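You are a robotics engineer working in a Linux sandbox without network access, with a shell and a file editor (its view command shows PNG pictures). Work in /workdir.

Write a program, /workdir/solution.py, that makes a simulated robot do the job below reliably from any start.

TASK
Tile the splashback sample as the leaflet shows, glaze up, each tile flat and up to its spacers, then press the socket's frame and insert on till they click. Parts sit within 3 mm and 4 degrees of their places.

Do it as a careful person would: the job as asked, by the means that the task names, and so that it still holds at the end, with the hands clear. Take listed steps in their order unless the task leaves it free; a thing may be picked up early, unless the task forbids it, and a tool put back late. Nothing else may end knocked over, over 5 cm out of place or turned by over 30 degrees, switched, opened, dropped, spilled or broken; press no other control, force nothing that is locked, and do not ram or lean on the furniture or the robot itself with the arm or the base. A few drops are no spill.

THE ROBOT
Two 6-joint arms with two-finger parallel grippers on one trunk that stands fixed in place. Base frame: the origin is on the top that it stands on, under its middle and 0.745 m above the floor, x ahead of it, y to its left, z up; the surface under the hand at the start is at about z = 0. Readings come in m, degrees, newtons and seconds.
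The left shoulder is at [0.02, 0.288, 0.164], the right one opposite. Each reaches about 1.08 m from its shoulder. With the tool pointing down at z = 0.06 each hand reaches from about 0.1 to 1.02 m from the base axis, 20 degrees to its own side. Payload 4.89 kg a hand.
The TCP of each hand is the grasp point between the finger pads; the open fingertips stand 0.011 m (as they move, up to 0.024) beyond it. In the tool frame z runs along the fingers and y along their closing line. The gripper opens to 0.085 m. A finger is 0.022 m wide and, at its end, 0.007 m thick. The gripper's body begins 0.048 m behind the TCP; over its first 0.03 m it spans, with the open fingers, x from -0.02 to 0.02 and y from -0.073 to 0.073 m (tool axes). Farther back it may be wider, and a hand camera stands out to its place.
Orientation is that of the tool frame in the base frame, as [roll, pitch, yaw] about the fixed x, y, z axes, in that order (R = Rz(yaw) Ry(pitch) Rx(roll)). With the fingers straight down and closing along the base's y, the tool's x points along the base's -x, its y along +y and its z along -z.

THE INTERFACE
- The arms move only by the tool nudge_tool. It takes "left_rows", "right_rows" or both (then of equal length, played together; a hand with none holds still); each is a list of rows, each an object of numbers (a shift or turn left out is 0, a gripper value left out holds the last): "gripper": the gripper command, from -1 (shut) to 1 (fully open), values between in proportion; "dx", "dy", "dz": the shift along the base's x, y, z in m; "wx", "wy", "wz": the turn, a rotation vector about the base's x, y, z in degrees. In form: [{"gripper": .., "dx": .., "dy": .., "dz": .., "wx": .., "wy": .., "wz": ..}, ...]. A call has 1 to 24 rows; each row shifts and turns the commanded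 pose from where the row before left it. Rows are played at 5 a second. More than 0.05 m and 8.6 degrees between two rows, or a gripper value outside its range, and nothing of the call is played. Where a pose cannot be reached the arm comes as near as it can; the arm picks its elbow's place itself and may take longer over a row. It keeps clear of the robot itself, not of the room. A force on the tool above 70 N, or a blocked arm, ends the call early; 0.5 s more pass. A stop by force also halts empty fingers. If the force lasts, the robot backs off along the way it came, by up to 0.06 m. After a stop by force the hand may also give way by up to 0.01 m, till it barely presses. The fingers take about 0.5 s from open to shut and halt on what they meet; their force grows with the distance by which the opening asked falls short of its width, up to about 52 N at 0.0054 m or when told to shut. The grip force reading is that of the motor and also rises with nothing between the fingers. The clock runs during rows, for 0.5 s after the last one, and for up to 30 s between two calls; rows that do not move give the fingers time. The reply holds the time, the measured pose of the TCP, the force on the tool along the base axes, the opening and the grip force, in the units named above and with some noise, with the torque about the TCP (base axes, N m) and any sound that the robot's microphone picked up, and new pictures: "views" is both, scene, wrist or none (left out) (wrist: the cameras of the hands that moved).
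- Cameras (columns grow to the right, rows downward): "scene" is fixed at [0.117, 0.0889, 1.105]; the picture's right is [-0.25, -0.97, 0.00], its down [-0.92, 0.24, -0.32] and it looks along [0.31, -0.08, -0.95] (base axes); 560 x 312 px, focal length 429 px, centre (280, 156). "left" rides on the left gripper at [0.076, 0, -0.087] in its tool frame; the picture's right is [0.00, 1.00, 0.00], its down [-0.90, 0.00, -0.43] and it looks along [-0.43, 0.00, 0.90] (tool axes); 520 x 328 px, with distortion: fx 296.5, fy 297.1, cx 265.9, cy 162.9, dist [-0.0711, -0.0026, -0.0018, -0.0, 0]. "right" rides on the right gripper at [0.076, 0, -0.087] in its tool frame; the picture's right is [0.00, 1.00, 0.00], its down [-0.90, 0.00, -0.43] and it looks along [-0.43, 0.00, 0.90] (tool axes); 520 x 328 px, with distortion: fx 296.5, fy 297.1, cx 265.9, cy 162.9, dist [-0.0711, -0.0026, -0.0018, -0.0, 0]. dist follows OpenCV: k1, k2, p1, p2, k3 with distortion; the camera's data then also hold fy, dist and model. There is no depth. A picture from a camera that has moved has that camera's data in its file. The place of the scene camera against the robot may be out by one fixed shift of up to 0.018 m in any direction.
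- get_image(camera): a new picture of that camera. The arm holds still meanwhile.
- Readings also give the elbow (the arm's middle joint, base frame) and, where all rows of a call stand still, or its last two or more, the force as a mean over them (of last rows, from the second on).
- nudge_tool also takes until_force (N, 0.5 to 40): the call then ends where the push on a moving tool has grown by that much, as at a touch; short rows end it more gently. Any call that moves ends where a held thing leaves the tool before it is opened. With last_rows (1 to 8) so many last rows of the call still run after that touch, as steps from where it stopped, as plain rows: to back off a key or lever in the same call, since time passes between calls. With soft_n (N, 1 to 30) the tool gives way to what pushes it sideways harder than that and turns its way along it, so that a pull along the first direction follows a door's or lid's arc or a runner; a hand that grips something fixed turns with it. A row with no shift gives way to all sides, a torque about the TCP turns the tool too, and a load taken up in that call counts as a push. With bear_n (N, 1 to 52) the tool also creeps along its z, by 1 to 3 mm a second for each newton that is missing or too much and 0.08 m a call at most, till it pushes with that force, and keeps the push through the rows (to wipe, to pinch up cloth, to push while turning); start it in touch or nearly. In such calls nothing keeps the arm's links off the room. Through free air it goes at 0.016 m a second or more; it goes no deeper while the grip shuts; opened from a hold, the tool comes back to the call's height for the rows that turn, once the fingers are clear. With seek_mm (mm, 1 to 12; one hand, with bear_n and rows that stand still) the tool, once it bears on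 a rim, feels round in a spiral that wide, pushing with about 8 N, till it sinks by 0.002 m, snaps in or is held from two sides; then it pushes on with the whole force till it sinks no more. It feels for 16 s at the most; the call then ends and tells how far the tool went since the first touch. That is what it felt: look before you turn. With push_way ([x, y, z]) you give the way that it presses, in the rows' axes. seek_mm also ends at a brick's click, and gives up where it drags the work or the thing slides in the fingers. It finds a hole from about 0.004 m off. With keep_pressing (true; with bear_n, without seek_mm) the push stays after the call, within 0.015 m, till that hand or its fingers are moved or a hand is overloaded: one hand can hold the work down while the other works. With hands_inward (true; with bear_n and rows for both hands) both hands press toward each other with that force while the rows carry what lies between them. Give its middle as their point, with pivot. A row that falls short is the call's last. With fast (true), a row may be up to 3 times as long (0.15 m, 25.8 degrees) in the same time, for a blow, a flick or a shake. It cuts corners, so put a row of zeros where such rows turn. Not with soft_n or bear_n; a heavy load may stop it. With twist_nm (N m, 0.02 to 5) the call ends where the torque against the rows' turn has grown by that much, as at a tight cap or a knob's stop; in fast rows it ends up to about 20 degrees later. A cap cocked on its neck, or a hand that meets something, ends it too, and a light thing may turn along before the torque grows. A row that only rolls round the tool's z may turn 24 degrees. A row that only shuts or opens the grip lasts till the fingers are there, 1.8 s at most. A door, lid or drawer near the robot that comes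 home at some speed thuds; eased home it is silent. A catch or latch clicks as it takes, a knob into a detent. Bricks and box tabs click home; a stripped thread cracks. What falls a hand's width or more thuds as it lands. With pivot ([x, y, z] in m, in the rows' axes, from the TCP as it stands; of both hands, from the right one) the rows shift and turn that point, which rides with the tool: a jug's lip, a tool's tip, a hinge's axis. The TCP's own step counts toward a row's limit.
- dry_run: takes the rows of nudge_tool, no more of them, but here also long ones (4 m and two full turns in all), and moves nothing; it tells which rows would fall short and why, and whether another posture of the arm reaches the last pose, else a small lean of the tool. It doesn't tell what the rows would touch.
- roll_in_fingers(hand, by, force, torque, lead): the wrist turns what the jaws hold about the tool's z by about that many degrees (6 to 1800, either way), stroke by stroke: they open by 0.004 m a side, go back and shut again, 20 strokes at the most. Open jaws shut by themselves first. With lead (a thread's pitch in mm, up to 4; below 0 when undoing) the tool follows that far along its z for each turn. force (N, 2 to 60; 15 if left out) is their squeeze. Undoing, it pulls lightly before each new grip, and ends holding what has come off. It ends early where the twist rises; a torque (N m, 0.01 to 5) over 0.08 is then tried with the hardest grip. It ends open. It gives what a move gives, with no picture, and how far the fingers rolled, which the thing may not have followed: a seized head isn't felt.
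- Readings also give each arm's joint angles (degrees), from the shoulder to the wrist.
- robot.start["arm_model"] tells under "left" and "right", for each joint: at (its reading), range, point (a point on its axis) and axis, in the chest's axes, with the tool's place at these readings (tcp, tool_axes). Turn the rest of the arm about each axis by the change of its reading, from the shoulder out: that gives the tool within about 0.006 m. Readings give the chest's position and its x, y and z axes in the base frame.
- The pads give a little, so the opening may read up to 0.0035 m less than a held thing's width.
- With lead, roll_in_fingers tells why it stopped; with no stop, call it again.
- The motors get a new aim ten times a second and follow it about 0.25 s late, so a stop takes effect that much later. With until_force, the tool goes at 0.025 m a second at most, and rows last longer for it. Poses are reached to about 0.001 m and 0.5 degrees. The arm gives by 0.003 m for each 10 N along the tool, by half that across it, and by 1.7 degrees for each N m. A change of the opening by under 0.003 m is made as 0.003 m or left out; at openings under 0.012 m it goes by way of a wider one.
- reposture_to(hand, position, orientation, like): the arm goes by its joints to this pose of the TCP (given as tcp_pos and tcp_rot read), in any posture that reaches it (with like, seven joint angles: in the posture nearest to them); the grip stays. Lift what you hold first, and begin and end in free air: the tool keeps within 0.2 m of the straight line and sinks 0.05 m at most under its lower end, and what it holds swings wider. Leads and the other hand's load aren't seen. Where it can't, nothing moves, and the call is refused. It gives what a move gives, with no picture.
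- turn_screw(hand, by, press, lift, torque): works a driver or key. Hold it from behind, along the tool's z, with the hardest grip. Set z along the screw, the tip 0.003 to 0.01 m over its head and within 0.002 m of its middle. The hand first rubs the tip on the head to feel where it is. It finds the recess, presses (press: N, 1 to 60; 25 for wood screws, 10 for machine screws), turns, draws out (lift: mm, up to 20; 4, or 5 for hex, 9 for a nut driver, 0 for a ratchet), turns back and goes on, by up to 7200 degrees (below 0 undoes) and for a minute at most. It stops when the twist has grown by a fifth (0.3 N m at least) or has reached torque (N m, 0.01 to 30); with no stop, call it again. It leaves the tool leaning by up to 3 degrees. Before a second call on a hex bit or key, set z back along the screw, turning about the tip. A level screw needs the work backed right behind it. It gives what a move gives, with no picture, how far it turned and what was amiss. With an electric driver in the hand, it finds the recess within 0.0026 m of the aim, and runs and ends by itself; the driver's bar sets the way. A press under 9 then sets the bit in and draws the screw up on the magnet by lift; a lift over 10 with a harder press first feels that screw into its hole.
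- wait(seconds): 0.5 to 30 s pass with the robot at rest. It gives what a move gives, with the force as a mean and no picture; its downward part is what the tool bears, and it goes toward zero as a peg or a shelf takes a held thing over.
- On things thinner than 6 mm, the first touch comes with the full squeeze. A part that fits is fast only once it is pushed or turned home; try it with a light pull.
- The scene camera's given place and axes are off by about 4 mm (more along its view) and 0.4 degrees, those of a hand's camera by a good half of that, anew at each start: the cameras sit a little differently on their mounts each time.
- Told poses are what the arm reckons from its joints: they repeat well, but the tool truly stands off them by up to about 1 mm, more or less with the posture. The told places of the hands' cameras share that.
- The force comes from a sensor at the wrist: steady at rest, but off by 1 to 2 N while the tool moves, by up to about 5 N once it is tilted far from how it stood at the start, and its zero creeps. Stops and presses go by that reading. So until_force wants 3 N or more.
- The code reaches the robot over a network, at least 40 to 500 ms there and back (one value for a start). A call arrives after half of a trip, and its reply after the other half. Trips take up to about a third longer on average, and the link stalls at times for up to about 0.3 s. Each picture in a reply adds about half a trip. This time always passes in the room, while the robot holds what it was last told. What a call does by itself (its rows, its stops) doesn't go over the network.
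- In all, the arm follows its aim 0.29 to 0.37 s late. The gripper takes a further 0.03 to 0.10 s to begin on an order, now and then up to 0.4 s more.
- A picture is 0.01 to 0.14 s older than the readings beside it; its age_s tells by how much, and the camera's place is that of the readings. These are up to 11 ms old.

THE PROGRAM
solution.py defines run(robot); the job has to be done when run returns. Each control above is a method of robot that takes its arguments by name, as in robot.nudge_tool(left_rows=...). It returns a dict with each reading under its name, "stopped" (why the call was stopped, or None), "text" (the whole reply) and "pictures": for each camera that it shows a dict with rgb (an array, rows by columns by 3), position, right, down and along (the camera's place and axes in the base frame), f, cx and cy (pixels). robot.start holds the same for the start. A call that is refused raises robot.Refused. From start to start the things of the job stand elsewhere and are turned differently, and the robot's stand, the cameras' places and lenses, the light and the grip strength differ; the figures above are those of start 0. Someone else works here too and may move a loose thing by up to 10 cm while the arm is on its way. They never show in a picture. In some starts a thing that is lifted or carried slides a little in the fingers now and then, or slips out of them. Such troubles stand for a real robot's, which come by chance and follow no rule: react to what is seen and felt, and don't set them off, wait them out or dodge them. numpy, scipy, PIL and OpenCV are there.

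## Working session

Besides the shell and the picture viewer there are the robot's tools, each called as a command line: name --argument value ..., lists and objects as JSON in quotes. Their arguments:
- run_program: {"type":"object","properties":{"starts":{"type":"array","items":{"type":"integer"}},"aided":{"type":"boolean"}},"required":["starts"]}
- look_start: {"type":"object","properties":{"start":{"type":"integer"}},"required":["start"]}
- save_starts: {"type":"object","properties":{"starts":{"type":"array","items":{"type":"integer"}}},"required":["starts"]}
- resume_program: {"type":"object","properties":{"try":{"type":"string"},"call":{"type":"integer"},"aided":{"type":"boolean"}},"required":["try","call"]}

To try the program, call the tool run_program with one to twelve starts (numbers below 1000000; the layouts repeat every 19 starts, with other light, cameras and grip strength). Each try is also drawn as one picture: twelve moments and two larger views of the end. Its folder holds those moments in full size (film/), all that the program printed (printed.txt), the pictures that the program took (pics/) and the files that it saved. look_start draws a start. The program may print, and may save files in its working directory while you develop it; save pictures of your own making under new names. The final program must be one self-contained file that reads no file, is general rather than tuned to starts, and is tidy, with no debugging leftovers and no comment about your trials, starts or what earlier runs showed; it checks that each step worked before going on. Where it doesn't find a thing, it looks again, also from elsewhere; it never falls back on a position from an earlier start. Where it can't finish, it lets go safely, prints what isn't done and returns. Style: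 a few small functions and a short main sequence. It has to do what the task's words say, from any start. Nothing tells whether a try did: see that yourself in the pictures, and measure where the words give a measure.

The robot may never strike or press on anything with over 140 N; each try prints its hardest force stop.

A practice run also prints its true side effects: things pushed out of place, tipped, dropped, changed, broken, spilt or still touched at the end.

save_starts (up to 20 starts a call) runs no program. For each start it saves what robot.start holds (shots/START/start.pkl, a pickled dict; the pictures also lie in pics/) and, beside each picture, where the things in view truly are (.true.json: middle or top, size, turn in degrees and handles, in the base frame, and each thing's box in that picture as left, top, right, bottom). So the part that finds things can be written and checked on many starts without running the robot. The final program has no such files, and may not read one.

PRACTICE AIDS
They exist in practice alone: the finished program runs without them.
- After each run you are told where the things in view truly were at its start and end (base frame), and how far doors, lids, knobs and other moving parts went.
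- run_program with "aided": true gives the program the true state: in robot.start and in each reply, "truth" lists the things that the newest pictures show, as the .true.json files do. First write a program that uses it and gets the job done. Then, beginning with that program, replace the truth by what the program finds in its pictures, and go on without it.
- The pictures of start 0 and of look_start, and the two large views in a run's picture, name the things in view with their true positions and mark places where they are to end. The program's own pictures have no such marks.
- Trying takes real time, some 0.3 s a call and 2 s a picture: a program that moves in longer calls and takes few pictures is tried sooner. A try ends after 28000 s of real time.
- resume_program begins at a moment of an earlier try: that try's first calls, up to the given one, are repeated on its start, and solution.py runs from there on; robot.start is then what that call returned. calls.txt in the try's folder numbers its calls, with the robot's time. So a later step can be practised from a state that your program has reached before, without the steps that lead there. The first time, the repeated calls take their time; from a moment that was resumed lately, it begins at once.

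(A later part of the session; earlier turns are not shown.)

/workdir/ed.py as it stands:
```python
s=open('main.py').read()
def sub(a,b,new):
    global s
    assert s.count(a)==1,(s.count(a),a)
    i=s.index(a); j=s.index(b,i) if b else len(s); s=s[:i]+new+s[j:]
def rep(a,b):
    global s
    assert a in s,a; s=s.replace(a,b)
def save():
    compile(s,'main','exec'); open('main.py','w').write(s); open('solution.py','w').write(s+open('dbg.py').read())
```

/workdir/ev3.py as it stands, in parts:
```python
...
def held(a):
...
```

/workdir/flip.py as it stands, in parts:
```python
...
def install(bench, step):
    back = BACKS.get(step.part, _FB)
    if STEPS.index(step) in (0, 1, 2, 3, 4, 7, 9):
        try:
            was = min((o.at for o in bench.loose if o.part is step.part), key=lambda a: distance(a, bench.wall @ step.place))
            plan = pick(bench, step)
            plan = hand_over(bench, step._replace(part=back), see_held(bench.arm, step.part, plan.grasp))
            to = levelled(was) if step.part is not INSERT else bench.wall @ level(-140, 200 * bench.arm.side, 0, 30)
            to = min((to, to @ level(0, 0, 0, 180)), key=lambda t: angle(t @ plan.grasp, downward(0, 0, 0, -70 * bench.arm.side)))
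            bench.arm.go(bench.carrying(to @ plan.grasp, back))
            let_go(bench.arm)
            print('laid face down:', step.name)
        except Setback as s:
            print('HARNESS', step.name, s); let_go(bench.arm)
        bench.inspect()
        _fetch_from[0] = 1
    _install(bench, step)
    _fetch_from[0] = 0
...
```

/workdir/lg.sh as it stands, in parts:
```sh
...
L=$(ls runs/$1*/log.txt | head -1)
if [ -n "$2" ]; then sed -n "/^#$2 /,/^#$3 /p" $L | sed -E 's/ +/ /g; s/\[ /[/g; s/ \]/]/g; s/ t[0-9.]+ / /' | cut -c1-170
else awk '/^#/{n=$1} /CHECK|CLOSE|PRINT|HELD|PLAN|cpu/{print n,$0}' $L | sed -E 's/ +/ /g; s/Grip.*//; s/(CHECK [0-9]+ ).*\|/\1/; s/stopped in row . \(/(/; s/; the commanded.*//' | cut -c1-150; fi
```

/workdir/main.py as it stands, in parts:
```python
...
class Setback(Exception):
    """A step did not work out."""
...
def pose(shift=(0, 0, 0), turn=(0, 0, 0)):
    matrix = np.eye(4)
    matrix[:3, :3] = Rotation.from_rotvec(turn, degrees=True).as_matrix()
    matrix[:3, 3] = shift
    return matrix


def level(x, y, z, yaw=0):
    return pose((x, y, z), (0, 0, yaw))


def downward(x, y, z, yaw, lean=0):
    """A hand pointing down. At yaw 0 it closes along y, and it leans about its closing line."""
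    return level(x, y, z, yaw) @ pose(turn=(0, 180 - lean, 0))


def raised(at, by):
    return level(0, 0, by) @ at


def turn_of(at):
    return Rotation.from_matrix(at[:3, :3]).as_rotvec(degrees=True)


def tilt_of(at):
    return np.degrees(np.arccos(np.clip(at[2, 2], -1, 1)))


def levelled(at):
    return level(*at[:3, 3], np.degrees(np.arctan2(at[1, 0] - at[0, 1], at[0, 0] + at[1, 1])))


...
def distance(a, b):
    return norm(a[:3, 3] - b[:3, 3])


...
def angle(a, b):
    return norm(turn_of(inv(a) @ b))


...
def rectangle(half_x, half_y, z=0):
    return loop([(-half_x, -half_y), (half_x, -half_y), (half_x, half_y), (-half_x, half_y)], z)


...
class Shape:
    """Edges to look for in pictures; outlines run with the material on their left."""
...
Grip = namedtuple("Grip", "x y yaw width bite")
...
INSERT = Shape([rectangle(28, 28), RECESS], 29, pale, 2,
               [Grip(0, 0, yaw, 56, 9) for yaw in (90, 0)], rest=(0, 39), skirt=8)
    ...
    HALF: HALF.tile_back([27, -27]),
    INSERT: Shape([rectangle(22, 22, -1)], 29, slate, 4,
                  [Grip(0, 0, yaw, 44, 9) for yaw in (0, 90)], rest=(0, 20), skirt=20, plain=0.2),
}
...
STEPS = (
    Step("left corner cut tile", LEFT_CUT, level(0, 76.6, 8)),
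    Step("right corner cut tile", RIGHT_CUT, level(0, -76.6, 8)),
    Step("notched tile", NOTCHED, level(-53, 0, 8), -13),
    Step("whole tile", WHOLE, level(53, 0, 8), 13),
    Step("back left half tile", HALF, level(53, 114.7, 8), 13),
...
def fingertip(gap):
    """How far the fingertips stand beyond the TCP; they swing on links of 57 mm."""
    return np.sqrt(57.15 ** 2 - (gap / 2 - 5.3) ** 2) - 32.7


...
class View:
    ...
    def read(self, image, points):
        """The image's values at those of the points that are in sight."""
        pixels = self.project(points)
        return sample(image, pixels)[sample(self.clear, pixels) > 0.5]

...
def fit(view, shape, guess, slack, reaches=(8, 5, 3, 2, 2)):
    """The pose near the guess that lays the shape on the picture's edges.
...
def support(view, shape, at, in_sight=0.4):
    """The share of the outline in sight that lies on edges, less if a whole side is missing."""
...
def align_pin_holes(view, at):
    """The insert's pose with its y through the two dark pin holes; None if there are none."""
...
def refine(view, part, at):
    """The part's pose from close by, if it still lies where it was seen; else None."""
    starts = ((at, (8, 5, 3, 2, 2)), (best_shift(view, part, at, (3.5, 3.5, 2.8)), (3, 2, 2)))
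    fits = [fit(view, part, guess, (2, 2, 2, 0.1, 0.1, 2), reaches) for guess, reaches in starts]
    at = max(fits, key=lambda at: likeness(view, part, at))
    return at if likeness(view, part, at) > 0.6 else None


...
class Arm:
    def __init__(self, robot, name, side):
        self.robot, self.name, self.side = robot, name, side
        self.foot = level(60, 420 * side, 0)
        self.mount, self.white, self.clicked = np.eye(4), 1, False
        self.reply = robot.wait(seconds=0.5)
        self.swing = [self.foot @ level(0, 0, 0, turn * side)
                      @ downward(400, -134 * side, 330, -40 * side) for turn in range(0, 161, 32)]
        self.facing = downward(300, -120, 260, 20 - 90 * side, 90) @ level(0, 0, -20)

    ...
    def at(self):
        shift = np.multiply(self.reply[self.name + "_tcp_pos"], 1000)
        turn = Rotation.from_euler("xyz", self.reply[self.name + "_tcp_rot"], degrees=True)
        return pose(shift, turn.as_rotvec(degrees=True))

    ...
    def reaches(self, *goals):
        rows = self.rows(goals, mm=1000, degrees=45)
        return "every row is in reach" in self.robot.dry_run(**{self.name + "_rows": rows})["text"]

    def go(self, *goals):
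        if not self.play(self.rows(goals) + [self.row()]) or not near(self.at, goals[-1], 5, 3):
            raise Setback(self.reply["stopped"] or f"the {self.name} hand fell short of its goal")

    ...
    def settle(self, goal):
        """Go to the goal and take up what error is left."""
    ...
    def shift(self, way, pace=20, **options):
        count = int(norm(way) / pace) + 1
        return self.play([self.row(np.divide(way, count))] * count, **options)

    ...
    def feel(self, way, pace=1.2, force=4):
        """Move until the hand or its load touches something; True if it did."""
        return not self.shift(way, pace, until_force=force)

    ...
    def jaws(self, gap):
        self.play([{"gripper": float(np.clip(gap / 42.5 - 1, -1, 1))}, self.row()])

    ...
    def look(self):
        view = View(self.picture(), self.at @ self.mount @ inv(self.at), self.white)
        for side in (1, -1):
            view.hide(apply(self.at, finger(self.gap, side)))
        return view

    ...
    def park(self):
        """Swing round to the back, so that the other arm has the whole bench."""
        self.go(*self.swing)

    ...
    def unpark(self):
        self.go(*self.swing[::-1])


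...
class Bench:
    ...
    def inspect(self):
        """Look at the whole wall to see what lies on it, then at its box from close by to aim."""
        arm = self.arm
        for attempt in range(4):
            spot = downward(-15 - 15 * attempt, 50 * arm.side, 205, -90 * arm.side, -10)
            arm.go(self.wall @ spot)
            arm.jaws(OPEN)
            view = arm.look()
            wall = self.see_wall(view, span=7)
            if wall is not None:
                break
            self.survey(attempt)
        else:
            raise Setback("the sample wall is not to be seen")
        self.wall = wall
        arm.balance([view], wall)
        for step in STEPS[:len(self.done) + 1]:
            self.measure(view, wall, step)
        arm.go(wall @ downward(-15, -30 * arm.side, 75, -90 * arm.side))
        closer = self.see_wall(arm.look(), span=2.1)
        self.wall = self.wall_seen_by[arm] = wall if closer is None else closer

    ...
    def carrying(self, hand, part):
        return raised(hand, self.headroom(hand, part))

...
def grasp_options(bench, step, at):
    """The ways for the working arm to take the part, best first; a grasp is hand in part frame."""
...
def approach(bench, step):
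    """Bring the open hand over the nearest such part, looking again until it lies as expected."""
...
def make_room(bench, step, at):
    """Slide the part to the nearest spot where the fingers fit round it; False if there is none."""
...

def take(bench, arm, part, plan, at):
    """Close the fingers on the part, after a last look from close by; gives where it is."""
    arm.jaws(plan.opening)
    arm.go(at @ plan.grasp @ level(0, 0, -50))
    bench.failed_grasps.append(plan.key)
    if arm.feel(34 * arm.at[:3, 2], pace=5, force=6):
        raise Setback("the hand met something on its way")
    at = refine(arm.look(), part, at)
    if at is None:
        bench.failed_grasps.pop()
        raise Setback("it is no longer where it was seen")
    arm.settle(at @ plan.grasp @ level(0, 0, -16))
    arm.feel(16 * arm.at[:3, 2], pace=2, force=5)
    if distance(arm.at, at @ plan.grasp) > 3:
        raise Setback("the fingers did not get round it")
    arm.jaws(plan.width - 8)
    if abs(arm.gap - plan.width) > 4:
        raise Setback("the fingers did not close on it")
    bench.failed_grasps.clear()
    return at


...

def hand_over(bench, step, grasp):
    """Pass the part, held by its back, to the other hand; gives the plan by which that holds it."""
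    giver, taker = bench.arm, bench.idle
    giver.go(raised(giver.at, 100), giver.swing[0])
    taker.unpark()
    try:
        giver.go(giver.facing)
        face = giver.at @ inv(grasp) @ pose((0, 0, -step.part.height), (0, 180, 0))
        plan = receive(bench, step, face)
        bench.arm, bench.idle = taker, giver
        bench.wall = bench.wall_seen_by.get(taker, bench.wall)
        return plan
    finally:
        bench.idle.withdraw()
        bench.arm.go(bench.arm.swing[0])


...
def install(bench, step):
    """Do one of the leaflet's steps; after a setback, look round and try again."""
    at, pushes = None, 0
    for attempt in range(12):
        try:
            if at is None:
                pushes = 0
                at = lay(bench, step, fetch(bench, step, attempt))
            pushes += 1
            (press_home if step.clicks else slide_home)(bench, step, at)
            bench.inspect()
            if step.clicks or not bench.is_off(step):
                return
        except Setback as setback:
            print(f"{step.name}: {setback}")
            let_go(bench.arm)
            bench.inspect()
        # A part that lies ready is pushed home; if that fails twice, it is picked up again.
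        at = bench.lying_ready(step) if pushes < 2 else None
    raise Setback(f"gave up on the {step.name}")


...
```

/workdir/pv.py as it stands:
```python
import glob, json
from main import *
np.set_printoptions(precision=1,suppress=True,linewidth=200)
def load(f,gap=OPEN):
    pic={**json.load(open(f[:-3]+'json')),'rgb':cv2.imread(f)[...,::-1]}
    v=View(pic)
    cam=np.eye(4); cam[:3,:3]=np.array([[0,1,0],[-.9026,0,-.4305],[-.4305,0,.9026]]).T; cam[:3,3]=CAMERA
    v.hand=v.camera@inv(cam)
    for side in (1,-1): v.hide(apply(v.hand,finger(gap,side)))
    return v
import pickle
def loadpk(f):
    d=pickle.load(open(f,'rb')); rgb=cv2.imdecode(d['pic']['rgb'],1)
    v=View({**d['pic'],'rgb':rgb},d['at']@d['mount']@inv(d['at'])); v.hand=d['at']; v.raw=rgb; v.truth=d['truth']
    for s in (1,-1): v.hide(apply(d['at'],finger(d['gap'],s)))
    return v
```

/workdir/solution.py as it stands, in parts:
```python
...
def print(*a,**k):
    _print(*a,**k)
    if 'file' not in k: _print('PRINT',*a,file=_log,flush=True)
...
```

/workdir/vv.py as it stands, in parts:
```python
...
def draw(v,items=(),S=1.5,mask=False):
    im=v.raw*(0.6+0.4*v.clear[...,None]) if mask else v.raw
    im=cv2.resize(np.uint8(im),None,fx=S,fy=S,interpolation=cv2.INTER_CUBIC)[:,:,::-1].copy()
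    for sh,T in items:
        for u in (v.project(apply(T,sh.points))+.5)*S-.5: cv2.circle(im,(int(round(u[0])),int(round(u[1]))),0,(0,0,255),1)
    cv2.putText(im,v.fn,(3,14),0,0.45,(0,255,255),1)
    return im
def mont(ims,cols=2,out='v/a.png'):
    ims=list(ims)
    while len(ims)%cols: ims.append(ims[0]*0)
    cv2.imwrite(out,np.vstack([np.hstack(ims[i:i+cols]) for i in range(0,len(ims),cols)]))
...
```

View /workdir/v/a.png

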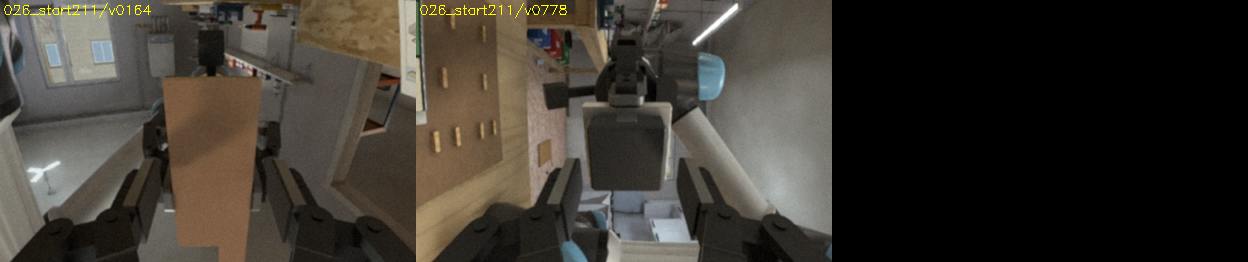

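```bash
cd /workdir; grep -m1 "out of reach" runs/026_start211/log.txt | cut -c100-500; cat main.py - > solution.py <<'EOF'


def run(robot):
    b = Bench(robot); res = {}
    for arm, other in ((b.idle, b.arm), (b.arm, b.idle)):
        other.park()
        if arm is b.arm: arm.unpark()
        else: arm.go(arm.swing[0])
        for M, az, el in product(((300, -120), (330, -20), (350, -80)), (20, 35), (0, 15, 30)):
            f = downward(*M, 280, az - 90 * arm.side, 90 + el * arm.side) @ level(0, 0, -20)
            s = ''
            for x, roll in ((0, 0), (55, 0), (-55, 0), (0, 90), (0, -90)):
                try: s += '.x'[not arm.reaches(f @ level(0, 0, -70), f @ level(x, 0, -60, roll), f @ level(x, 0, 15, roll), arm.swing[0])]
                except robot.Refused: s += 'R'
            res.setdefault((M, az, el), []).append(s)
    for k, v in res.items(): print(k, 'right', v[0], 'left', v[1])
EOF
```

```text
7] g 85.3 0.1  {'right hand out of reach, approached as far as the arm can': 'row 14 (row 14: joint 6 at its end (1 is at the shoulder); short by 0.005 m and 3.0 degrees)'}
```

run_program --starts '[0]' --aided true

```text
start 0: the program ran to its end; ended at 55 s after 189 calls; force stops 0; side effects: none; picture: runs/027_start0/film.png
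truly, at the start (base frame, m): sample wall block middle [0.428, 0.06, 0.04], turned -90.0 degrees; left corner cut tile middle [0.475, 0.365, 0.02], turned -90.0 degrees; right corner cut tile middle [0.475, -0.245, 0.02], turned -90.0 degrees; whole tile middle [0.39, 0.365, 0.02], turned -90.0 degrees; notched tile middle [0.39, -0.245, 0.02], turned -90.0 degrees; half tile middle [0.305, 0.42, 0.02], turned -90.0 degrees; half tile middle [0.305, 0.31, 0.02], turned -90.0 degrees; half tile middle [0.305, -0.19, 0.02], turned -90.0 degrees; half tile middle [0.305, -0.3, 0.02], turned -90.0 degrees; socket frame middle [0.256, 0.134, 0.014], turned -80.0 degrees; socket insert middle [0.211, -0.074, 0.019], turned -92.0 degrees; splashback leaflet middle [0.649, 0.097, 0.133], turned -89.0 degrees; tiling kit board middle [0.385, 0.06, 0.016], turned -90.0 degrees
truly, at the end (base frame, m): sample wall block middle [0.428, 0.06, 0.04], turned -90.0 degrees; left corner cut tile middle [0.475, 0.365, 0.02], turned -90.0 degrees; right corner cut tile middle [0.475, -0.245, 0.02], turned -90.0 degrees; whole tile middle [0.39, 0.365, 0.02], turned -90.0 degrees; notched tile middle [0.39, -0.245, 0.02], turned -90.0 degrees; half tile middle [0.305, 0.42, 0.02], turned -90.0 degrees; half tile middle [0.305, 0.31, 0.02], turned -90.0 degrees; half tile middle [0.305, -0.19, 0.02], turned -90.0 degrees; half tile middle [0.305, -0.3, 0.02], turned -90.0 degrees; socket frame middle [0.256, 0.134, 0.014], turned -80.0 degrees; socket insert middle [0.211, -0.074, 0.019], turned -92.0 degrees; splashback leaflet middle [0.649, 0.097, 0.133], turned -89.0 degrees; tiling kit board middle [0.385, 0.06, 0.016], turned -90.0 degrees
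((300, -120), 20, 0) right xxxxx left .....
((300, -120), 20, 15) right ....x left xxxxx
((300, -120), 20, 30) right ....x left xxxxx
((300, -120), 35, 0) right xxxxx left .....
((300, -120), 35, 15) right ....x left xxxxx
((300, -120), 35, 30) right ....x left xxxxx
((330, -20), 20, 0) right ....x left xxxxx
((330, -20), 20, 15) right ....x left xxxxx
((330, -20), 20, 30) right ....x left xxxxx
((330, -20), 35, 0) right xxxxx left xxxxx
((330, -20), 35, 15) right ....x left xxxxx
((330, -20), 35, 30) right ....x left xxxxx
((350, -80), 20, 0) right xxxxx left .....
((350, -80), 20, 15) right ....x left xxxxx
((350, -80), 20, 30) right ....x left xxxxx
((350, -80), 35, 0) right xxxxx left .....
((350, -80), 35, 15) right ....x left xxxxx
((350, -80), 35, 30) right ....x left xxxxx
```

```bash
cd /workdir; cat > ik.py <<'EOF'
from pv import *
from scipy.optimize import least_squares
S=pickle.load(open('shots/0/start.pkl','rb')); AM=S['arm_model']
EOF
python3 - <<'EOF'
from ik import *
for n in ('left','right'):
    print(n,{k:(v if k!='joints' else '') for k,v in AM[n].items()})
    for j in AM[n]['joints']: print('  ',j)
EOF
```

```text
left {'at': [16.81, 7.91, 0.0, 89.62, 97.52, 89.99, 16.85], 'range': [[-170.0, 170.0], [-95.0, 112.0], [0.0, 0.0], [2.0, 164.0], [-66.0, 273.0], [-170.0, 170.0], [-175.0, 175.0]], 'point': [[0.06, 0.42, 0.0], [0.0201, 0.2879, 0.0], [0.0201, 0.2879, 0.0], [0.1139, 0.3964, 0.421], [0.486, 0.284, 0.3696], [0.4492, 0.1624, 0.3696], [0.5449, 0.1335, 0.2696]], 'axis': [[0.0, 0.0, -1.0], [0.2892, 0.9573, 0.0], [0.0, 0.0, 0.0], [0.2892, 0.9573, 0.0], [-0.2892, -0.9573, 0.0], [0.9573, -0.2892, -0.0001], [0.0002, 0.0001, 1.0]], 'slides': [False, False, False, False, False, False, False], 'tcp': [0.5449, 0.1335, 0.1276], 'tool_axes': [[-1.0, -0.0007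, 0.0002], [-0.0007, 1.0, -0.0001], [-0.0002, -0.0001, -1.0]]}Traceback (most recent call last):
  File "<stdin>", line 4, in <module>
KeyError: 'joints'
```

```bash
cd /workdir; cat >> ik.py <<'EOF'
IDX=[0,1,3,4,5,6]
def fk(n,q):
    m=AM[n]; T=np.eye(4)
    for i,a in zip(IDX,q):
        p=np.array(m['point'][i])*1000; T=T@pose(p,np.array(m['axis'][i])*(a-m['at'][i]))@pose(-p)
    E=np.eye(4); E[:3,:3]=np.array(m['tool_axes']).T; E[:3,3]=np.array(m['tcp'])*1000
    return level(0,0,164)@T@E
def track(n,q,goals):
    side=1 if n=='left' else -1; middle=downward(0,0,0,-40*side); Q=[]
    for g in goals:
        ends=[np.r_[at[:3,3],turn_of(at@inv(middle))] for at in (fk(n,q),g)]
        for v in np.linspace(*ends,2+int(norm((ends[1]-ends[0])[3:])/20))[1:]:
            G=pose(v[:3],v[3:])@middle
            def err(q): T=fk(n,q); return np.r_[T[:3,3]-G[:3,3],3*turn_of(T@inv(G))]
            r=least_squares(err,q,method='lm',xtol=1e-4,ftol=1e-4); q=r.x; Q.append(q if r.cost<1 else q*0+999)
    return np.array(Q)
EOF
python3 - <<'EOF'
from ik import *
print(AM['right']['range'],AM['right']['point'])
for M,az,el in product(((300,-120),(330,-40),(330,40),(300,120)),(-50,-35,-20,50),(0,)):
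    out=[]
    for n,side in (('left',1),('right',-1)):
        sw=level(60,420*side,0)@downward(400,-134*side,330,-40*side)
        q=track(n,np.array(AM[n]['at'])[IDX],[sw])[-1]
        f=downward(*M,280,az-90*side,90+el*side)@level(0,0,-20)
        Q=track(n,q,[f@level(0,0,-70),f@level(55,0,15),f@level(-55,0,15)])
        out.append(' '.join(f'{a:.0f}..{b:.0f}' for a,b in zip(Q.min(0)[2:],Q.max(0)[2:])))
    print(M,az,el,' | '.join(out))
EOF
```

```text
[[-170.0, 170.0], [-95.0, 112.0], [0.0, 0.0], [2.0, 164.0], [-66.0, 273.0], [-170.0, 170.0], [-175.0, 175.0]] [[0.06, -0.42, 0.0], [0.0827, -0.2839, 0.0], [0.0827, -0.2839, 0.0], [0.0489, -0.411, 0.4249], [0.4341, -0.4753, 0.3914], [0.455, -0.3501, 0.3914], [0.5538, -0.3668, 0.2916]]
(300, -120) -50 0 81..110 17..91 22..76 -180..-53 | 120..999 39..999 3..999 -107..999
(300, -120) -35 0 93..118 20..93 9..74 -180..-53 | 119..999 -20..999 25..999 -180..999
(300, -120) -20 0 104..130 22..102 -6..74 -180..-51 | 117..999 -1794..999 38..2888 -180..999
(300, -120) 50 0 119..148 108..255 74..118 -35..4 | 99..112 22..89 49..76 -180..-58
(330, -40) -50 0 85..109 18..90 31..76 -180..-54 | 119..166 106..277 54..85 -41..-0
(330, -40) -35 0 97..115 21..92 19..74 -180..-55 | 118..168 15..116 -52..76 -180..-45
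(330, -40) -20 0 108..125 23..95 6..74 -180..-53 | 117..147 17..105 -24..74 -180..-49
(330, -40) 50 0 119..157 107..264 69..104 -38..-0 | 91..108 20..89 40..76 -180..-56
(330, 40) -50 0 91..108 20..89 40..76 -180..-56 | 119..157 107..264 69..104 -38..-0
(330, 40) -35 0 104..115 22..91 29..74 -180..-57 | 118..160 105..267 48..76 -42..0
(330, 40) -20 0 110..123 23..94 18..74 -180..-55 | 116..158 102..267 25..74 -52..0
(330, 40) 50 0 119..166 106..277 54..85 -41..0 | 85..109 18..90 31..76 -180..-54
(300, 120) -50 0 99..112 22..89 49..76 -180..-58 | 119..148 108..255 74..118 -35..4
(300, 120) -35 0 109..121 23..90 41..74 -180..-59 | 118..153 106..259 62..86 -39..-0
(300, 120) -20 0 111..131 22..92 32..74 -180..-57 | 117..154 103..259 43..75 -43..0
(300, 120) 50 0 120..999 52..999 3..999 -96..999 | 81..110 17..91 22..76 -180..-53
```

```bash
cd /workdir; python3 - <<'EOF'
from ik import *
for yaw in (-65,-55):
  for x,roll in ((0,0),(55,0),(-55,0),(0,90),(0,-90)):
    out=[]
    for n,side in (('left',1),('right',-1)):
        sw=level(60,420*side,0)@downward(400,-134*side,330,-40*side)
        q=track(n,np.array(AM[n]['at'])[IDX],[sw])[-1]
        f=downward(300,-120,260,yaw,90*side)@level(0,0,-20)
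        Q=track(n,q,[f@level(0,0,-70*bool(x or roll)),f@level(x,0,-50,roll),f@level(x,0,10,roll),f@level(x,0,-50,roll),sw])
        out.append(' '.join(f'{a:.0f}..{b:.0f}' for a,b in zip(Q.min(0)[2:],Q.max(0)[2:])))
    print(yaw,x,roll,' | '.join(out))
EOF
```

```text
-65 0 0 104..153 91..261 53..90 -41..0 | 95..124 36..91 36..90 -40..0
-65 55 0 104..156 91..273 51..90 -42..0 | 92..121 26..91 36..90 -40..0
-65 -55 0 104..156 91..264 51..90 -42..0 | 95..128 35..91 36..90 -40..0
-65 0 90 104..156 91..264 51..90 -90..0 | 95..137 35..109 29..90 -270..0
-65 0 -90 104..156 91..264 32..90 -42..90 | 95..124 35..91 36..90 -90..0
-55 0 0 104..152 91..260 63..90 -40..0 | 93..118 35..91 41..90 -40..0
-55 55 0 104..154 91..271 62..90 -40..0 | 90..113 26..91 41..90 -40..0
-55 -55 0 104..154 91..262 62..90 -40..0 | 93..122 34..91 41..90 -40..0
-55 0 90 104..154 91..262 62..97 -90..0 | 93..133 34..107 31..90 -270..0
-55 0 -90 104..154 91..262 38..90 -40..90 | 93..118 34..91 41..90 -90..0
```

```bash
cd /workdir; python3 - <<'EOF'
from ed import *
rep('downward(300, -120, 260, 20 - 90 * side, 90) @ level(0, 0, -20)','downward(300, -120, 260, -55, 90 * side - 4) @ level(0, 0, -20)')
rep('''Shape([rectangle(22, 22, -1)], 29, slate, 4,
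                  [Grip(0, 0, yaw, 44, 9) for''','''Shape([rectangle(22.5, 22.5, -1)], 29, slate, 4,
                  [Grip(0, 0, yaw, 46, 16) for''')
sub('def take(','def hand_over','''def close_in(arm, plan, at):
    """Bring the open fingers to just short of the part."""
    arm.jaws(plan.opening)
    arm.go(at @ plan.grasp @ level(0, 0, -50))
    if arm.feel(34 * arm.at[:3, 2], pace=5, force=6):
        raise Setback("the hand met something on its way")


def take_hold(arm, plan, at):
    """Ease the fingers round the part and close them."""
    arm.settle(at @ plan.grasp @ level(0, 0, -16))
    arm.feel(16 * arm.at[:3, 2], pace=2, force=5)
    if distance(arm.at, at @ plan.grasp) > 3:
        raise Setback("the fingers did not get round it")
    arm.jaws(plan.width - 8)
    if abs(arm.gap - plan.width) > 4:
        raise Setback("the fingers did not close on it")


def pick(bench, step):
    """Take the part and lift it; gives the plan by which it is held."""
    plan, at = approach(bench, step)
    if plan.room < 0.5 and make_room(bench, step, at):
        plan, at = approach(bench, step)
    arm = bench.arm
    bench.failed_grasps.append(plan.key)
    close_in(arm, plan, at)
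    at = refine(arm.look(), step.part, at)
    if at is None:
        bench.failed_grasps.pop()
        raise Setback("it is no longer where it was seen")
    take_hold(arm, plan, at)
    bench.failed_grasps.clear()
    if not arm.shift((0, 0, 15), pace=4):
        raise Setback(arm.reply["stopped"])
    arm.go(bench.carrying(arm.at, step.part), bench.carrying(levelled(at) @ plan.grasp, step.part))
    return plan


def receive(bench, step, at):
    """With the idle hand, take hold of the part that is held out at this pose; gives the plan."""
    arm = bench.idle
    arm.go(arm.facing @ level(0, 0, -70))
    if step.part is INSERT:
        at = align_pin_holes(arm.look(), at)
    if at is None:
        raise Setback("its pin holes are not to be seen")
    options = grasp_options(bench, step, raised(bench.wall, 200))
    plan = min((plan for plan in options if plan.key == (step.name, 0, 0)),
               key=lambda plan: angle(at @ plan.grasp, arm.facing @ level(0, 0, 0, -45)))
    close_in(arm, plan, at)
    take_hold(arm, plan, at)
    return plan


''')
save()
EOF
sed -i 's/in (0, 1, 2, 3, 4, 7, 9)/in (0, 1, 2, 3, 4, 7, 9)/' flip.py; cat main.py dbg.py flip.py > solution.py
```

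```text
(no output)
```

run_program --starts '[211,200]' --aided true

```text
start 211: the program ran to its end; ended at 2444 s after 1199 calls; force stops 0; side effects: none; picture: runs/028_start211/film.png
truly, at the start (base frame, m): sample wall block middle [0.395, -0.034, 0.04], turned -87.0 degrees; left corner cut tile middle [0.428, 0.272, 0.02], turned -87.0 degrees; right corner cut tile middle [0.456, -0.337, 0.02], turned -87.0 degrees; whole tile middle [0.343, 0.269, 0.02], turned -87.0 degrees; notched tile middle [0.371, -0.341, 0.02], turned -87.0 degrees; half tile middle [0.256, 0.32, 0.02], turned -87.0 degrees; half tile middle [0.261, 0.21, 0.02], turned -87.0 degrees; half tile middle [0.283, -0.29, 0.02], turned -87.0 degrees; half tile middle [0.288, -0.4, 0.02], turned -87.0 degrees; socket frame middle [0.144, 0.223, 0.01], turned 63.0 degrees; socket insert middle [0.223, 0.124, 0.024], turned -178.0 degrees; splashback leaflet middle [0.643, -0.04, 0.133], turned -90.0 degrees; tiling kit board middle [0.352, -0.036, 0.016], turned -87.0 degrees
truly, at the end (base frame, m): sample wall block middle [0.396, -0.035, 0.04], turned -87.0 degrees; left corner cut tile middle [0.392, 0.041, 0.06], turned -88.0 degrees; right corner cut tile middle [0.399, -0.112, 0.06], turned -87.0 degrees; whole tile middle [0.448, -0.032, 0.06], turned 93.0 degrees; notched tile middle [0.343, -0.039, 0.06], turned -87.0 degrees; half tile middle [0.338, 0.077, 0.06], turned -87.0 degrees; half tile middle [0.443, 0.083, 0.06], turned 93.0 degrees; half tile middle [0.453, -0.148, 0.06], turned -88.0 degrees; half tile middle [0.348, -0.151, 0.06], turned 93.0 degrees; socket frame middle [0.371, -0.036, 0.069], turned 2.0 degrees;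 socket insert middle [0.371, -0.036, 0.063], turned 92.0 degrees
laid face down: left corner cut tile
laid face down: right corner cut tile
laid face down: notched tile
laid face down: whole tile
laid face down: back left half tile
laid face down: front right half tile
laid face down: socket insert
socket insert: it does not go down into its place
socket insert: it did not click
socket insert: it is not to be seen
socket insert: it is not to be seen
The sample is tiled and the socket is on.

start 200: the program ran to its end; ended at 2474 s after 1104 calls; force stops 0; side effects: none; picture: runs/028_start200/film.png
truly, at the start (base frame, m): sample wall block middle [0.412, 0.043, 0.04], turned -91.0 degrees; left corner cut tile middle [0.466, 0.347, 0.02], turned -91.0 degrees; right corner cut tile middle [0.452, -0.263, 0.02], turned -91.0 degrees; whole tile middle [0.381, 0.349, 0.02], turned -91.0 degrees; notched tile middle [0.367, -0.261, 0.02], turned -91.0 degrees; half tile middle [0.297, 0.406, 0.02], turned -91.0 degrees; half tile middle [0.295, 0.296, 0.02], turned -91.0 degrees; half tile middle [0.283, -0.204, 0.02], turned -91.0 degrees; half tile middle [0.28, -0.314, 0.02], turned -91.0 degrees; socket frame middle [0.228, 0.129, 0.014], turned -118.0 degrees; socket insert middle [0.183, -0.156, 0.019], turned 18.0 degrees; splashback leaflet middle [0.653, 0.017, 0.133], turned -90.0 degrees; tiling kit board middle [0.369, 0.044, 0.016], turned -91.0 degrees
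truly, at the end (base frame, m): sample wall block middle [0.412, 0.043, 0.04], turned -91.0 degrees; left corner cut tile middle [0.414, 0.12, 0.06], turned -91.0 degrees; right corner cut tile middle [0.41, -0.034, 0.06], turned -91.0 degrees; whole tile middle [0.465, 0.043, 0.06], turned 89.0 degrees; notched tile middle [0.359, 0.045, 0.06], turned -91.0 degrees; half tile middle [0.362, 0.159, 0.06], turned -91.0 degrees; half tile middle [0.467, 0.157, 0.06], turned 89.0 degrees; half tile middle [0.462, -0.073, 0.06], turned -91.0 degrees; half tile middle [0.357, -0.069, 0.06], turned 89.0 degrees; socket frame middle [0.388, 0.044, 0.069], turned 179.0 degrees; socket insert middle [0.388, 0.044, 0.063], turned 88.0 degrees
laid face down: left corner cut tile
left corner cut tile: it is not to be seen
left corner cut tile: it is not to be seen
left corner cut tile: it is not to be seen
left corner cut tile: it is not to be seen
laid face down: right corner cut tile
laid face down: notched tile
laid face down: whole tile
laid face down: back left half tile
laid face down: front right half tile
HARNESS socket insert the left hand fell short of its goal
The sample is tiled and the socket is on.
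```

```bash
cd /workdir; sed -n '/laid face down: socket insert/,$p' runs/028_start211/log.txt | grep -E "TRUE socket insert|PRINT|HELD|PLAN|jaws<take_hold|feel<take_hold|feel<lower|look<receive|look<see_held|LOOSE" | sed -E 's/ +/ /g; s/\[ /[/g; s/ t[0-9.]+ / /; s/\{[^}]*\}//' | cut -c1-130 | head -34; echo; grep "out of reach" runs/028_start200/log.txt | sed -E 's/ +/ /g' | cut -c1-290; sed -n '/laid face down: left/,/laid face down: right/p' runs/028_start200/log.txt | grep -E "TRUE left|PRINT|LOOSE LEFT|look<approach|see.*BACK" | cut -c1-110 | head -20
```

```text
PRINT laid face down: socket insert
 TRUE socket insert (0.246, 0.158, 0.028) 122.0 174
 LOOSE HALF 0.82 443.3 85.6 58.6 / -0.0 0.0 2.6
 LOOSE INSERT_BACK 0.76 240.8 146.0 25.1 / 0.0 -0.0 32.5
 PLAN left ('socket insert', 0, 0) 1.1 12.4 55 at 240.8 146.0 25.1 / 0.0 -0.0 32.5
 PLAN left ('socket insert', 0, 0) 1.1 18.4 55 at 246.2 156.2 43.8 / 6.0 -5.2 32.2
#994 feel<take_hold<pick l8  [243.6 154.6 46.7] [-176.1 -10.1 31.9] F [-0.2 -1.3 -0.1] g 54.7 0.0 
#995 jaws<take_hold<pick<fetch l2 [243.6 154.6 46.9] [-176.2 -10.1 31.9] F [-0.1 -1.2 0.8] g 48.3 40.8 
#998 get_image look<see_held
 TRUE socket insert (0.245, 0.156, 0.106) 122.0 173
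 HELD INSERT_BACK -142.4 196.6 66.0 / -0.4 -0.2 29.9 slid -0.5 0.6 0.4 / 0.0 0.0 0.2
#1004 get_image look<receive<hand_over
 TRUE socket insert (0.299, -0.12, 0.26) -147.0 87
#1009 feel<take_hold<receive r8  [313.1 -141.3 259. ] [85.9 -0.2 -144.6] F [0.8 6.1 -0.4] g 64.9 0.0 
#1010 jaws<take_hold<receive<hand_over r2 [313.2 -141.6 259.2] [85.7 -0.4 -144.6] F [0.2 6. 0.2] g 56.8 35.6 
#1017 get_image look<see_held
 TRUE socket insert (0.369, -0.036, 0.1) 93.0 7
 HELD INSERT -24.8 11.5 62.1 / -6.4 0.1 -0.1 slid -0.1 11.6 2.1 / -6.1 -0.0 -0.1
#1021 feel<lower<lay r24  [371.7 -46.8 117.5] [179.7 -6.2 92.6] F [0. 0.9 0.3] g 56.8 35.4 STOP row 10 (right hand): touch th 
#1028 get_image look<see_held
 TRUE socket insert (0.369, -0.049, 0.098) 93.0 8
 HELD INSERT -24.9 4.9 61.2 / -0.7 0.3 -0.3 slid 0.4 8.1 0.9 / 0.0 -0.0 -0.0
#1032 feel<lower<lay r24  [371.1 -55.5 118. ] [-179.9 -5.9 92.8] F [-1. -0.2 0.3] g 56.8 35.6 STOP row 6 (right hand): touch the 
#1039 get_image look<see_held
 TRUE socket insert (0.37, -0.055, 0.099) 93.0 8
 HELD INSERT -24.9 12.0 61.5 / -0.4 -0.0 -0.3 slid -0.7 12.1 -1.1 / -0.0 -0.0 -0.0
#1042 feel<lower<lay r24  [372.8 -68. 117.4] [179.8 -6.2 92.9] F [-0.3 -0.2 -0.2] g 56.8 35.5 STOP row 8 (right hand): touch the 
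PRINT socket insert: it does not go down into its place
 TRUE socket insert (0.371, -0.038, 0.073) 93.0 23
PRINT socket insert: it did not click
 TRUE socket insert (0.371, -0.038, 0.073) 92.0 23
 LOOSE HALF 0.82 443.3 85.6 58.6 / -0.0 0.0 2.6
 LOOSE INSERT 0.74 370.1 -37.0 114.6 / 4.1 -23.5 -0.5
 PLAN right ('socket insert', 0, 0) 0.6 43.5 65 at 370.1 -37.0 114.6 / 4.1 -23.5 -0.5

#76 t155.7 back_off<rise<let_go r10 [465.7 373. 164.7] [-179.9 0.1 -91.8] F [ 0.2 0.7 -0.7] g 55.2 0.0 {'right hand out of reach, approached as far as the arm can': 'row 8 (row 8: joint 3 at its end (1 is at the shoulder); short by 0.019 m and 0.0 degrees)'}
#1033 t2311.7 go<close_in<receive<hand_over l14 [254.9 -56. 249.3] [ -84.2 24.1 -146.9] F [ 1. -1.9 -1.6] g 54.9 0.0 {'left hand out of reach, approached as far as the arm can': 'row 10 (row 10: joint 4 at its end (1 is at the shoulder); short by 0.002 m and 4.0 degrees)'}
#1035 t2314.3 back_off<withdraw<hand_over l4 [251.2 -50.9 250.2] [ -84.6 23.8 -147.1] F [ 1.3 -2.5 -1.4] g 84.9 0.1 {'left hand out of reach, approached as far as the arm can': 'row 1 (row 1: joint 4 at its end (1 is at the shoulder); short by 0.009 m and 0.0 degrees)'}
PRINT laid face down: left corner cut tile
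   TRUE left corner cut tile (0.466, 0.348, 0.02) -92.0 180
PRINT left corner cut tile: it is not to be seen
PRINT left corner cut tile: it is not to be seen
PRINT left corner cut tile: it is not to be seen
PRINT left corner cut tile: it is not to be seen
  LOOSE LEFT_CUT_BACK 0.82 465.8 346.4 26.9 / -0.0 -0.0 -2.2
#202 get_image look<approach<pick
   see refine<pick LEFT_CUT_BACK 1.00 at 465.4 347.4 25.0 / -0.0 -0.0 -2.4
   TRUE left corner cut tile (0.466, 0.347, 0.087) -92.0 180
   see see_held LEFT_CUT_BACK 0.96 at 465.4 348.2 91.3 / 0.1 -0.3 -2.3
   TRUE left corner cut tile (0.414, 0.119, 0.088) -92.0 1
   TRUE left corner cut tile (0.414, 0.12, 0.06) -91.0 0
#255 get_image look<approach<pick
PRINT laid face down: right corner cut tile
```

```bash
cd /workdir; python3 - <<'EOF'
from vv import *
import re
ims=[]
for run,n in (('028_start211',1017),('028_start200',int(re.findall(r'#(\d+) get_image look<see_held',open('runs/028_start200/log.txt').read())[-1]))):
    v=load(run,n); ims.append(draw(v,S=1.2,mask=True))
mont(ims,2)
EOF
python3 - <<'EOF'
from ik import *
for x,roll,lean in ((0,0,0),(50,0,0),(-50,0,0),(0,-90,0),(0,0,18),(0,0,-18),(0,-90,18),(0,-90,-18)):
    out=[]
    for n,side in (('left',1),('right',-1)):
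        sw=level(60,420*side,0)@downward(400,-134*side,330,-40*side)
        q=track(n,np.array(AM[n]['at'])[IDX],[sw])[-1]
        f=downward(300,-120,260,-55,90*side-15)@level(0,0,-20); g=f@pose(turn=(0,lean,0))
        Q=track(n,q,[f@level(0,0,-70),g@level(x,0,-60,roll),g@level(x,0,10,roll),sw])
        out.append(' '.join(f'{a:.0f}..{b:.0f}' for a,b in zip(Q.min(0)[2:],Q.max(0)[2:])))
    print(x,roll,lean,' | '.join(out))
EOF
```

```text
0 0 0 104..146 91..226 68..90 -40..-1 | 91..117 23..91 42..90 -40..-13
50 0 0 104..149 91..239 68..90 -40..-1 | 89..114 16..91 44..90 -40..-13
-50 0 0 104..146 91..225 68..90 -40..-1 | 91..120 27..91 41..90 -40..-13
0 -90 0 104..146 91..226 53..90 -40..89 | 91..117 23..91 42..90 -107..-13
0 0 18 104..146 91..225 68..90 -40..-1 | 89..116 10..91 48..90 -40..-13
0 0 -18 104..146 91..265 66..90 -40..0 | 91..119 27..91 41..90 -40..3
0 -90 18 104..146 91..225 63..91 -40..88 | 91..116 10..91 46..90 -126..-13
0 -90 -18 104..148 91..265 41..90 -40..90 | 91..119 27..91 41..90 -87..-13
```

View /workdir/v/a.png

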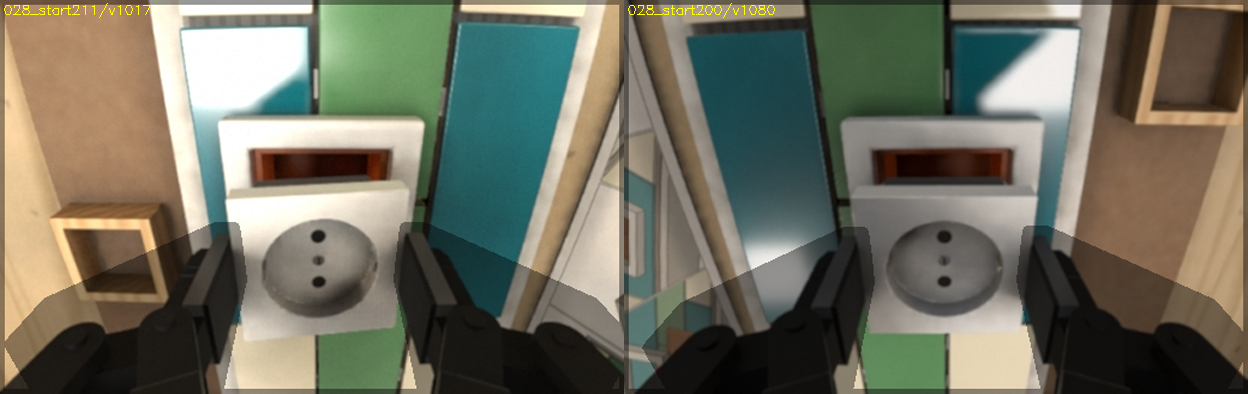

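```bash
cd /workdir; python3 - <<'EOF'
from vv import *
import re
txt=open('runs/028_start211/log.txt').read()
print(re.findall(r'#100[23] .*',txt)[0][:120])
v=load('028_start211',1004)
giver=downward(300,-120,260,-55,86)@level(0,0,-20)
g=downward(0,0,-16,0)@level(0,0,-fingertip(46))
at=giver@inv(g)@pose((0,0,-29),(0,180,0)); print(at[:3,3],tilt_of(at))
for sl in ((2,2,2,4,4,1),(3,3,3,8,8,1)):
    a=fit(v,INSERT,at,sl); print(a[:3,3],tilt_of(a),turn_of(inv(at)@a),support(v,INSERT,a))
ns=[int(n) for n in re.findall(r'#(\d+) get_image look<(?:approach|pick|see_held)',txt) if 975<int(n)<1000]
for h,z,sk in ((22.5,-1,20),(22,-.3,20),(23,-1,20),(23.5,-1,20),(24,-2,19)):
    S=Shape([rectangle(h,h,z)],29,slate,4,skirt=sk); out=[]
    for n in ns:
        v=load('028_start211',n); t=[t for t in v.d['truth'] if t['name']=='socket insert'][0]
        g=level(*np.array(t['centre'])*1000+(0,0,14.5),32)
        a=fit(v,S,g,(10,10,15,6,6,4),(8,6,4,3,2,2)); out.append(f(inv(g)@a@level(0,0,0))+' s%.2f'%support(v,S,a))
    print(h,z,' | '.join(out))
EOF
grep -n "CHECK 7" -B1 runs/028_start211/log.txt | tail -2 | cut -c1-60; grep -n "CHECK 7" -B3 runs/028_start200/log.txt | grep '#' | tail -1 | cut -c1-60;  grep -n "CHECK 7" -B3 runs/028_start211/log.txt | grep '#' | tail -1 | cut -c1-60; tail -1 runs/028_start211/calls.txt; grep '^#' runs/028_start211/log.txt | tail -1 | cut -c1-30
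```

```text
#1002 t2110.8 go<hand_over<fetch<fetch l12  [ 288.  -104.1  262. ] [-177.9   85.8  127.3] F [-2.  -1.4  1.5] g 48.3 40.8
[ 308.4 -132.   259. ] 94.0
[ 307.5 -133.   260.2] 88.8760632693546 [ 0.5 -5.1 -0. ] 0.9973481154265372
[ 307.5 -133.   260.2] 88.64762073803647 [ 0.5 -5.4 -0. ] 0.997910471221334
22.5 -1 0.7 -1.7 1.7 / 5.4 -1.5 0.0 s0.89 | 0.2 -1.8 1.6 / 3.0 -3.3 -0.1 s0.93 | 0.1 -2.0 -0.1 / 4.7 -2.6 0.1 s0.87 | 1.4 -0.6 3.5 / 0.7 -1.5 0.1 s0.90
22 -0.3 2.1 -1.7 4.7 / 5.2 -1.6 -0.0 s0.89 | 1.5 -2.1 4.8 / 3.0 -3.4 -0.1 s0.93 | 1.4 -2.2 1.9 / 4.7 -2.6 0.0 s0.89 | 3.6 -0.2 3.8 / -0.1 2.7 0.9 s0.91
23 -1 -0.9 -1.5 -2.2 / 5.3 -1.6 0.0 s0.88 | -1.0 -1.6 -2.3 / 2.9 -3.4 -0.1 s0.95 | -3.0 -1.5 -1.0 / 2.9 -12.1 1.2 s0.86 | 0.5 -0.2 0.4 / -0.1 2.8 0.9 s0.95
23.5 -1 -2.3 -1.4 -6.0 / 5.2 -1.6 -0.0 s0.91 | -2.2 -1.3 -6.2 / 2.9 -3.2 -0.1 s0.95 | -4.3 -1.2 -3.7 / 2.9 -12.2 1.2 s0.85 | -2.9 -0.1 -2.2 / 0.4 -0.1 0.5 s0.87
24 -2 -4.5 -1.4 -8.9 / 5.3 -3.9 0.0 s0.94 | -3.2 -1.1 -9.1 / 2.9 -2.3 -0.0 s0.95 | -5.7 -1.1 -5.4 / 2.8 -12.1 1.2 s0.89 | -2.7 -0.3 -2.7 / -0.0 2.8 0.8 s0.92
1245-   see see_wall WALL 1.00 at 394.8 -34.4 54.9 / 0.0 0.0
1246:  CHECK 7 0: -0.1 1.4 -0.2 / 0.1 0.1 -0.3 | 1: -0.2 -0.
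1391-#968 get_image look<inspect
1244-#872 get_image look<inspect
1199 2443.5 s nudge_tool
#1199 t2443.5 go<park r16  [-2
```

```bash
cd /workdir; python3 - <<'EOF'
from ed import *
rep('-55, 90 * side - 4)','-55, 90 * side - 15)')
rep('rectangle(22.5, 22.5, -1)','rectangle(22.7, 22.7, -1)')
rep('Grip(0, 0, yaw, 46, 16)','Grip(0, 0, yaw, 48, 16)')
rep('''        at = align_pin_holes(arm.look(), at)
''','''        view = arm.look()
        at = align_pin_holes(view, fit(view, INSERT, at, (3, 3, 3, 8, 8, 1)))
''')
save()
EOF
cat > late.py <<'EOF'


_inst2, _prep = install, Bench.prepare
def install(bench, step):
    if STEPS.index(step) >= FIRST: _inst2(bench, step)
def _prepare(s):
    for a in (s.arm, s.idle):
        if a.at[0, 3] > 0: a.go(a.swing[0])
    for a in (s.arm, s.idle):
        if a.at[0, 3] < 0: a.unpark()
    s.done = list(STEPS[:FIRST]); _prep(s); s.done = []
Bench.prepare = _prepare
EOF
(cat main.py dbg.py; sed 's/in (0, 1, 2, 3, 4, 7, 9)/in (8, 9)/' flip.py; cat late.py; echo "FIRST = 8") | sed 's/for attempt in range(12)/for attempt in range(3)/' > solution.py
```

```text
(no output)
```

resume_program --try "028_start211" --call 872 --aided true

```text
start 211: the program ran to its end; ended at 2307 s after 251 calls; force stops 0; side effects: none; picture: runs/029_start211/film.png
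truly, at the start (base frame, m): sample wall block middle [0.395, -0.034, 0.04], turned -87.0 degrees; left corner cut tile middle [0.428, 0.272, 0.02], turned -87.0 degrees; right corner cut tile middle [0.456, -0.337, 0.02], turned -87.0 degrees; whole tile middle [0.343, 0.269, 0.02], turned -87.0 degrees; notched tile middle [0.371, -0.341, 0.02], turned -87.0 degrees; half tile middle [0.256, 0.32, 0.02], turned -87.0 degrees; half tile middle [0.261, 0.21, 0.02], turned -87.0 degrees; half tile middle [0.283, -0.29, 0.02], turned -87.0 degrees; half tile middle [0.288, -0.4, 0.02], turned -87.0 degrees; socket frame middle [0.144, 0.223, 0.01], turned 63.0 degrees; socket insert middle [0.223, 0.124, 0.024], turned -178.0 degrees; splashback leaflet middle [0.643, -0.04, 0.133], turned -90.0 degrees; tiling kit board middle [0.352, -0.036, 0.016], turned -87.0 degrees
truly, at the end (base frame, m): sample wall block middle [0.395, -0.034, 0.04], turned -87.0 degrees; left corner cut tile middle [0.392, 0.044, 0.06], turned -87.0 degrees; right corner cut tile middle [0.399, -0.11, 0.06], turned -88.0 degrees; whole tile middle [0.448, -0.03, 0.06], turned 93.0 degrees; notched tile middle [0.343, -0.036, 0.06], turned -87.0 degrees; half tile middle [0.338, 0.079, 0.06], turned -87.0 degrees; half tile middle [0.442, 0.085, 0.06], turned 93.0 degrees; half tile middle [0.453, -0.147, 0.06], turned -88.0 degrees; half tile middle [0.348, -0.15, 0.06], turned 93.0 degrees; socket frame middle [0.37, -0.034, 0.069], turned 93.0 degrees; socket insert middle [0.223, 0.124, 0.024], turned -178.0 degrees; tiling kit board middle [0.352, -0.036, 0.016], turned -87.0 degrees; splashback leaflet middle [0.643, -0.04, 0.133], turned -90.0 degrees
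laid face down: socket frame
socket frame: it did not click
socket frame: it did not click
socket frame: it did not click
Stopped: gave up on the socket frame
Not done: left corner cut tile, whole tile, back left half tile, socket frame, socket insert
```

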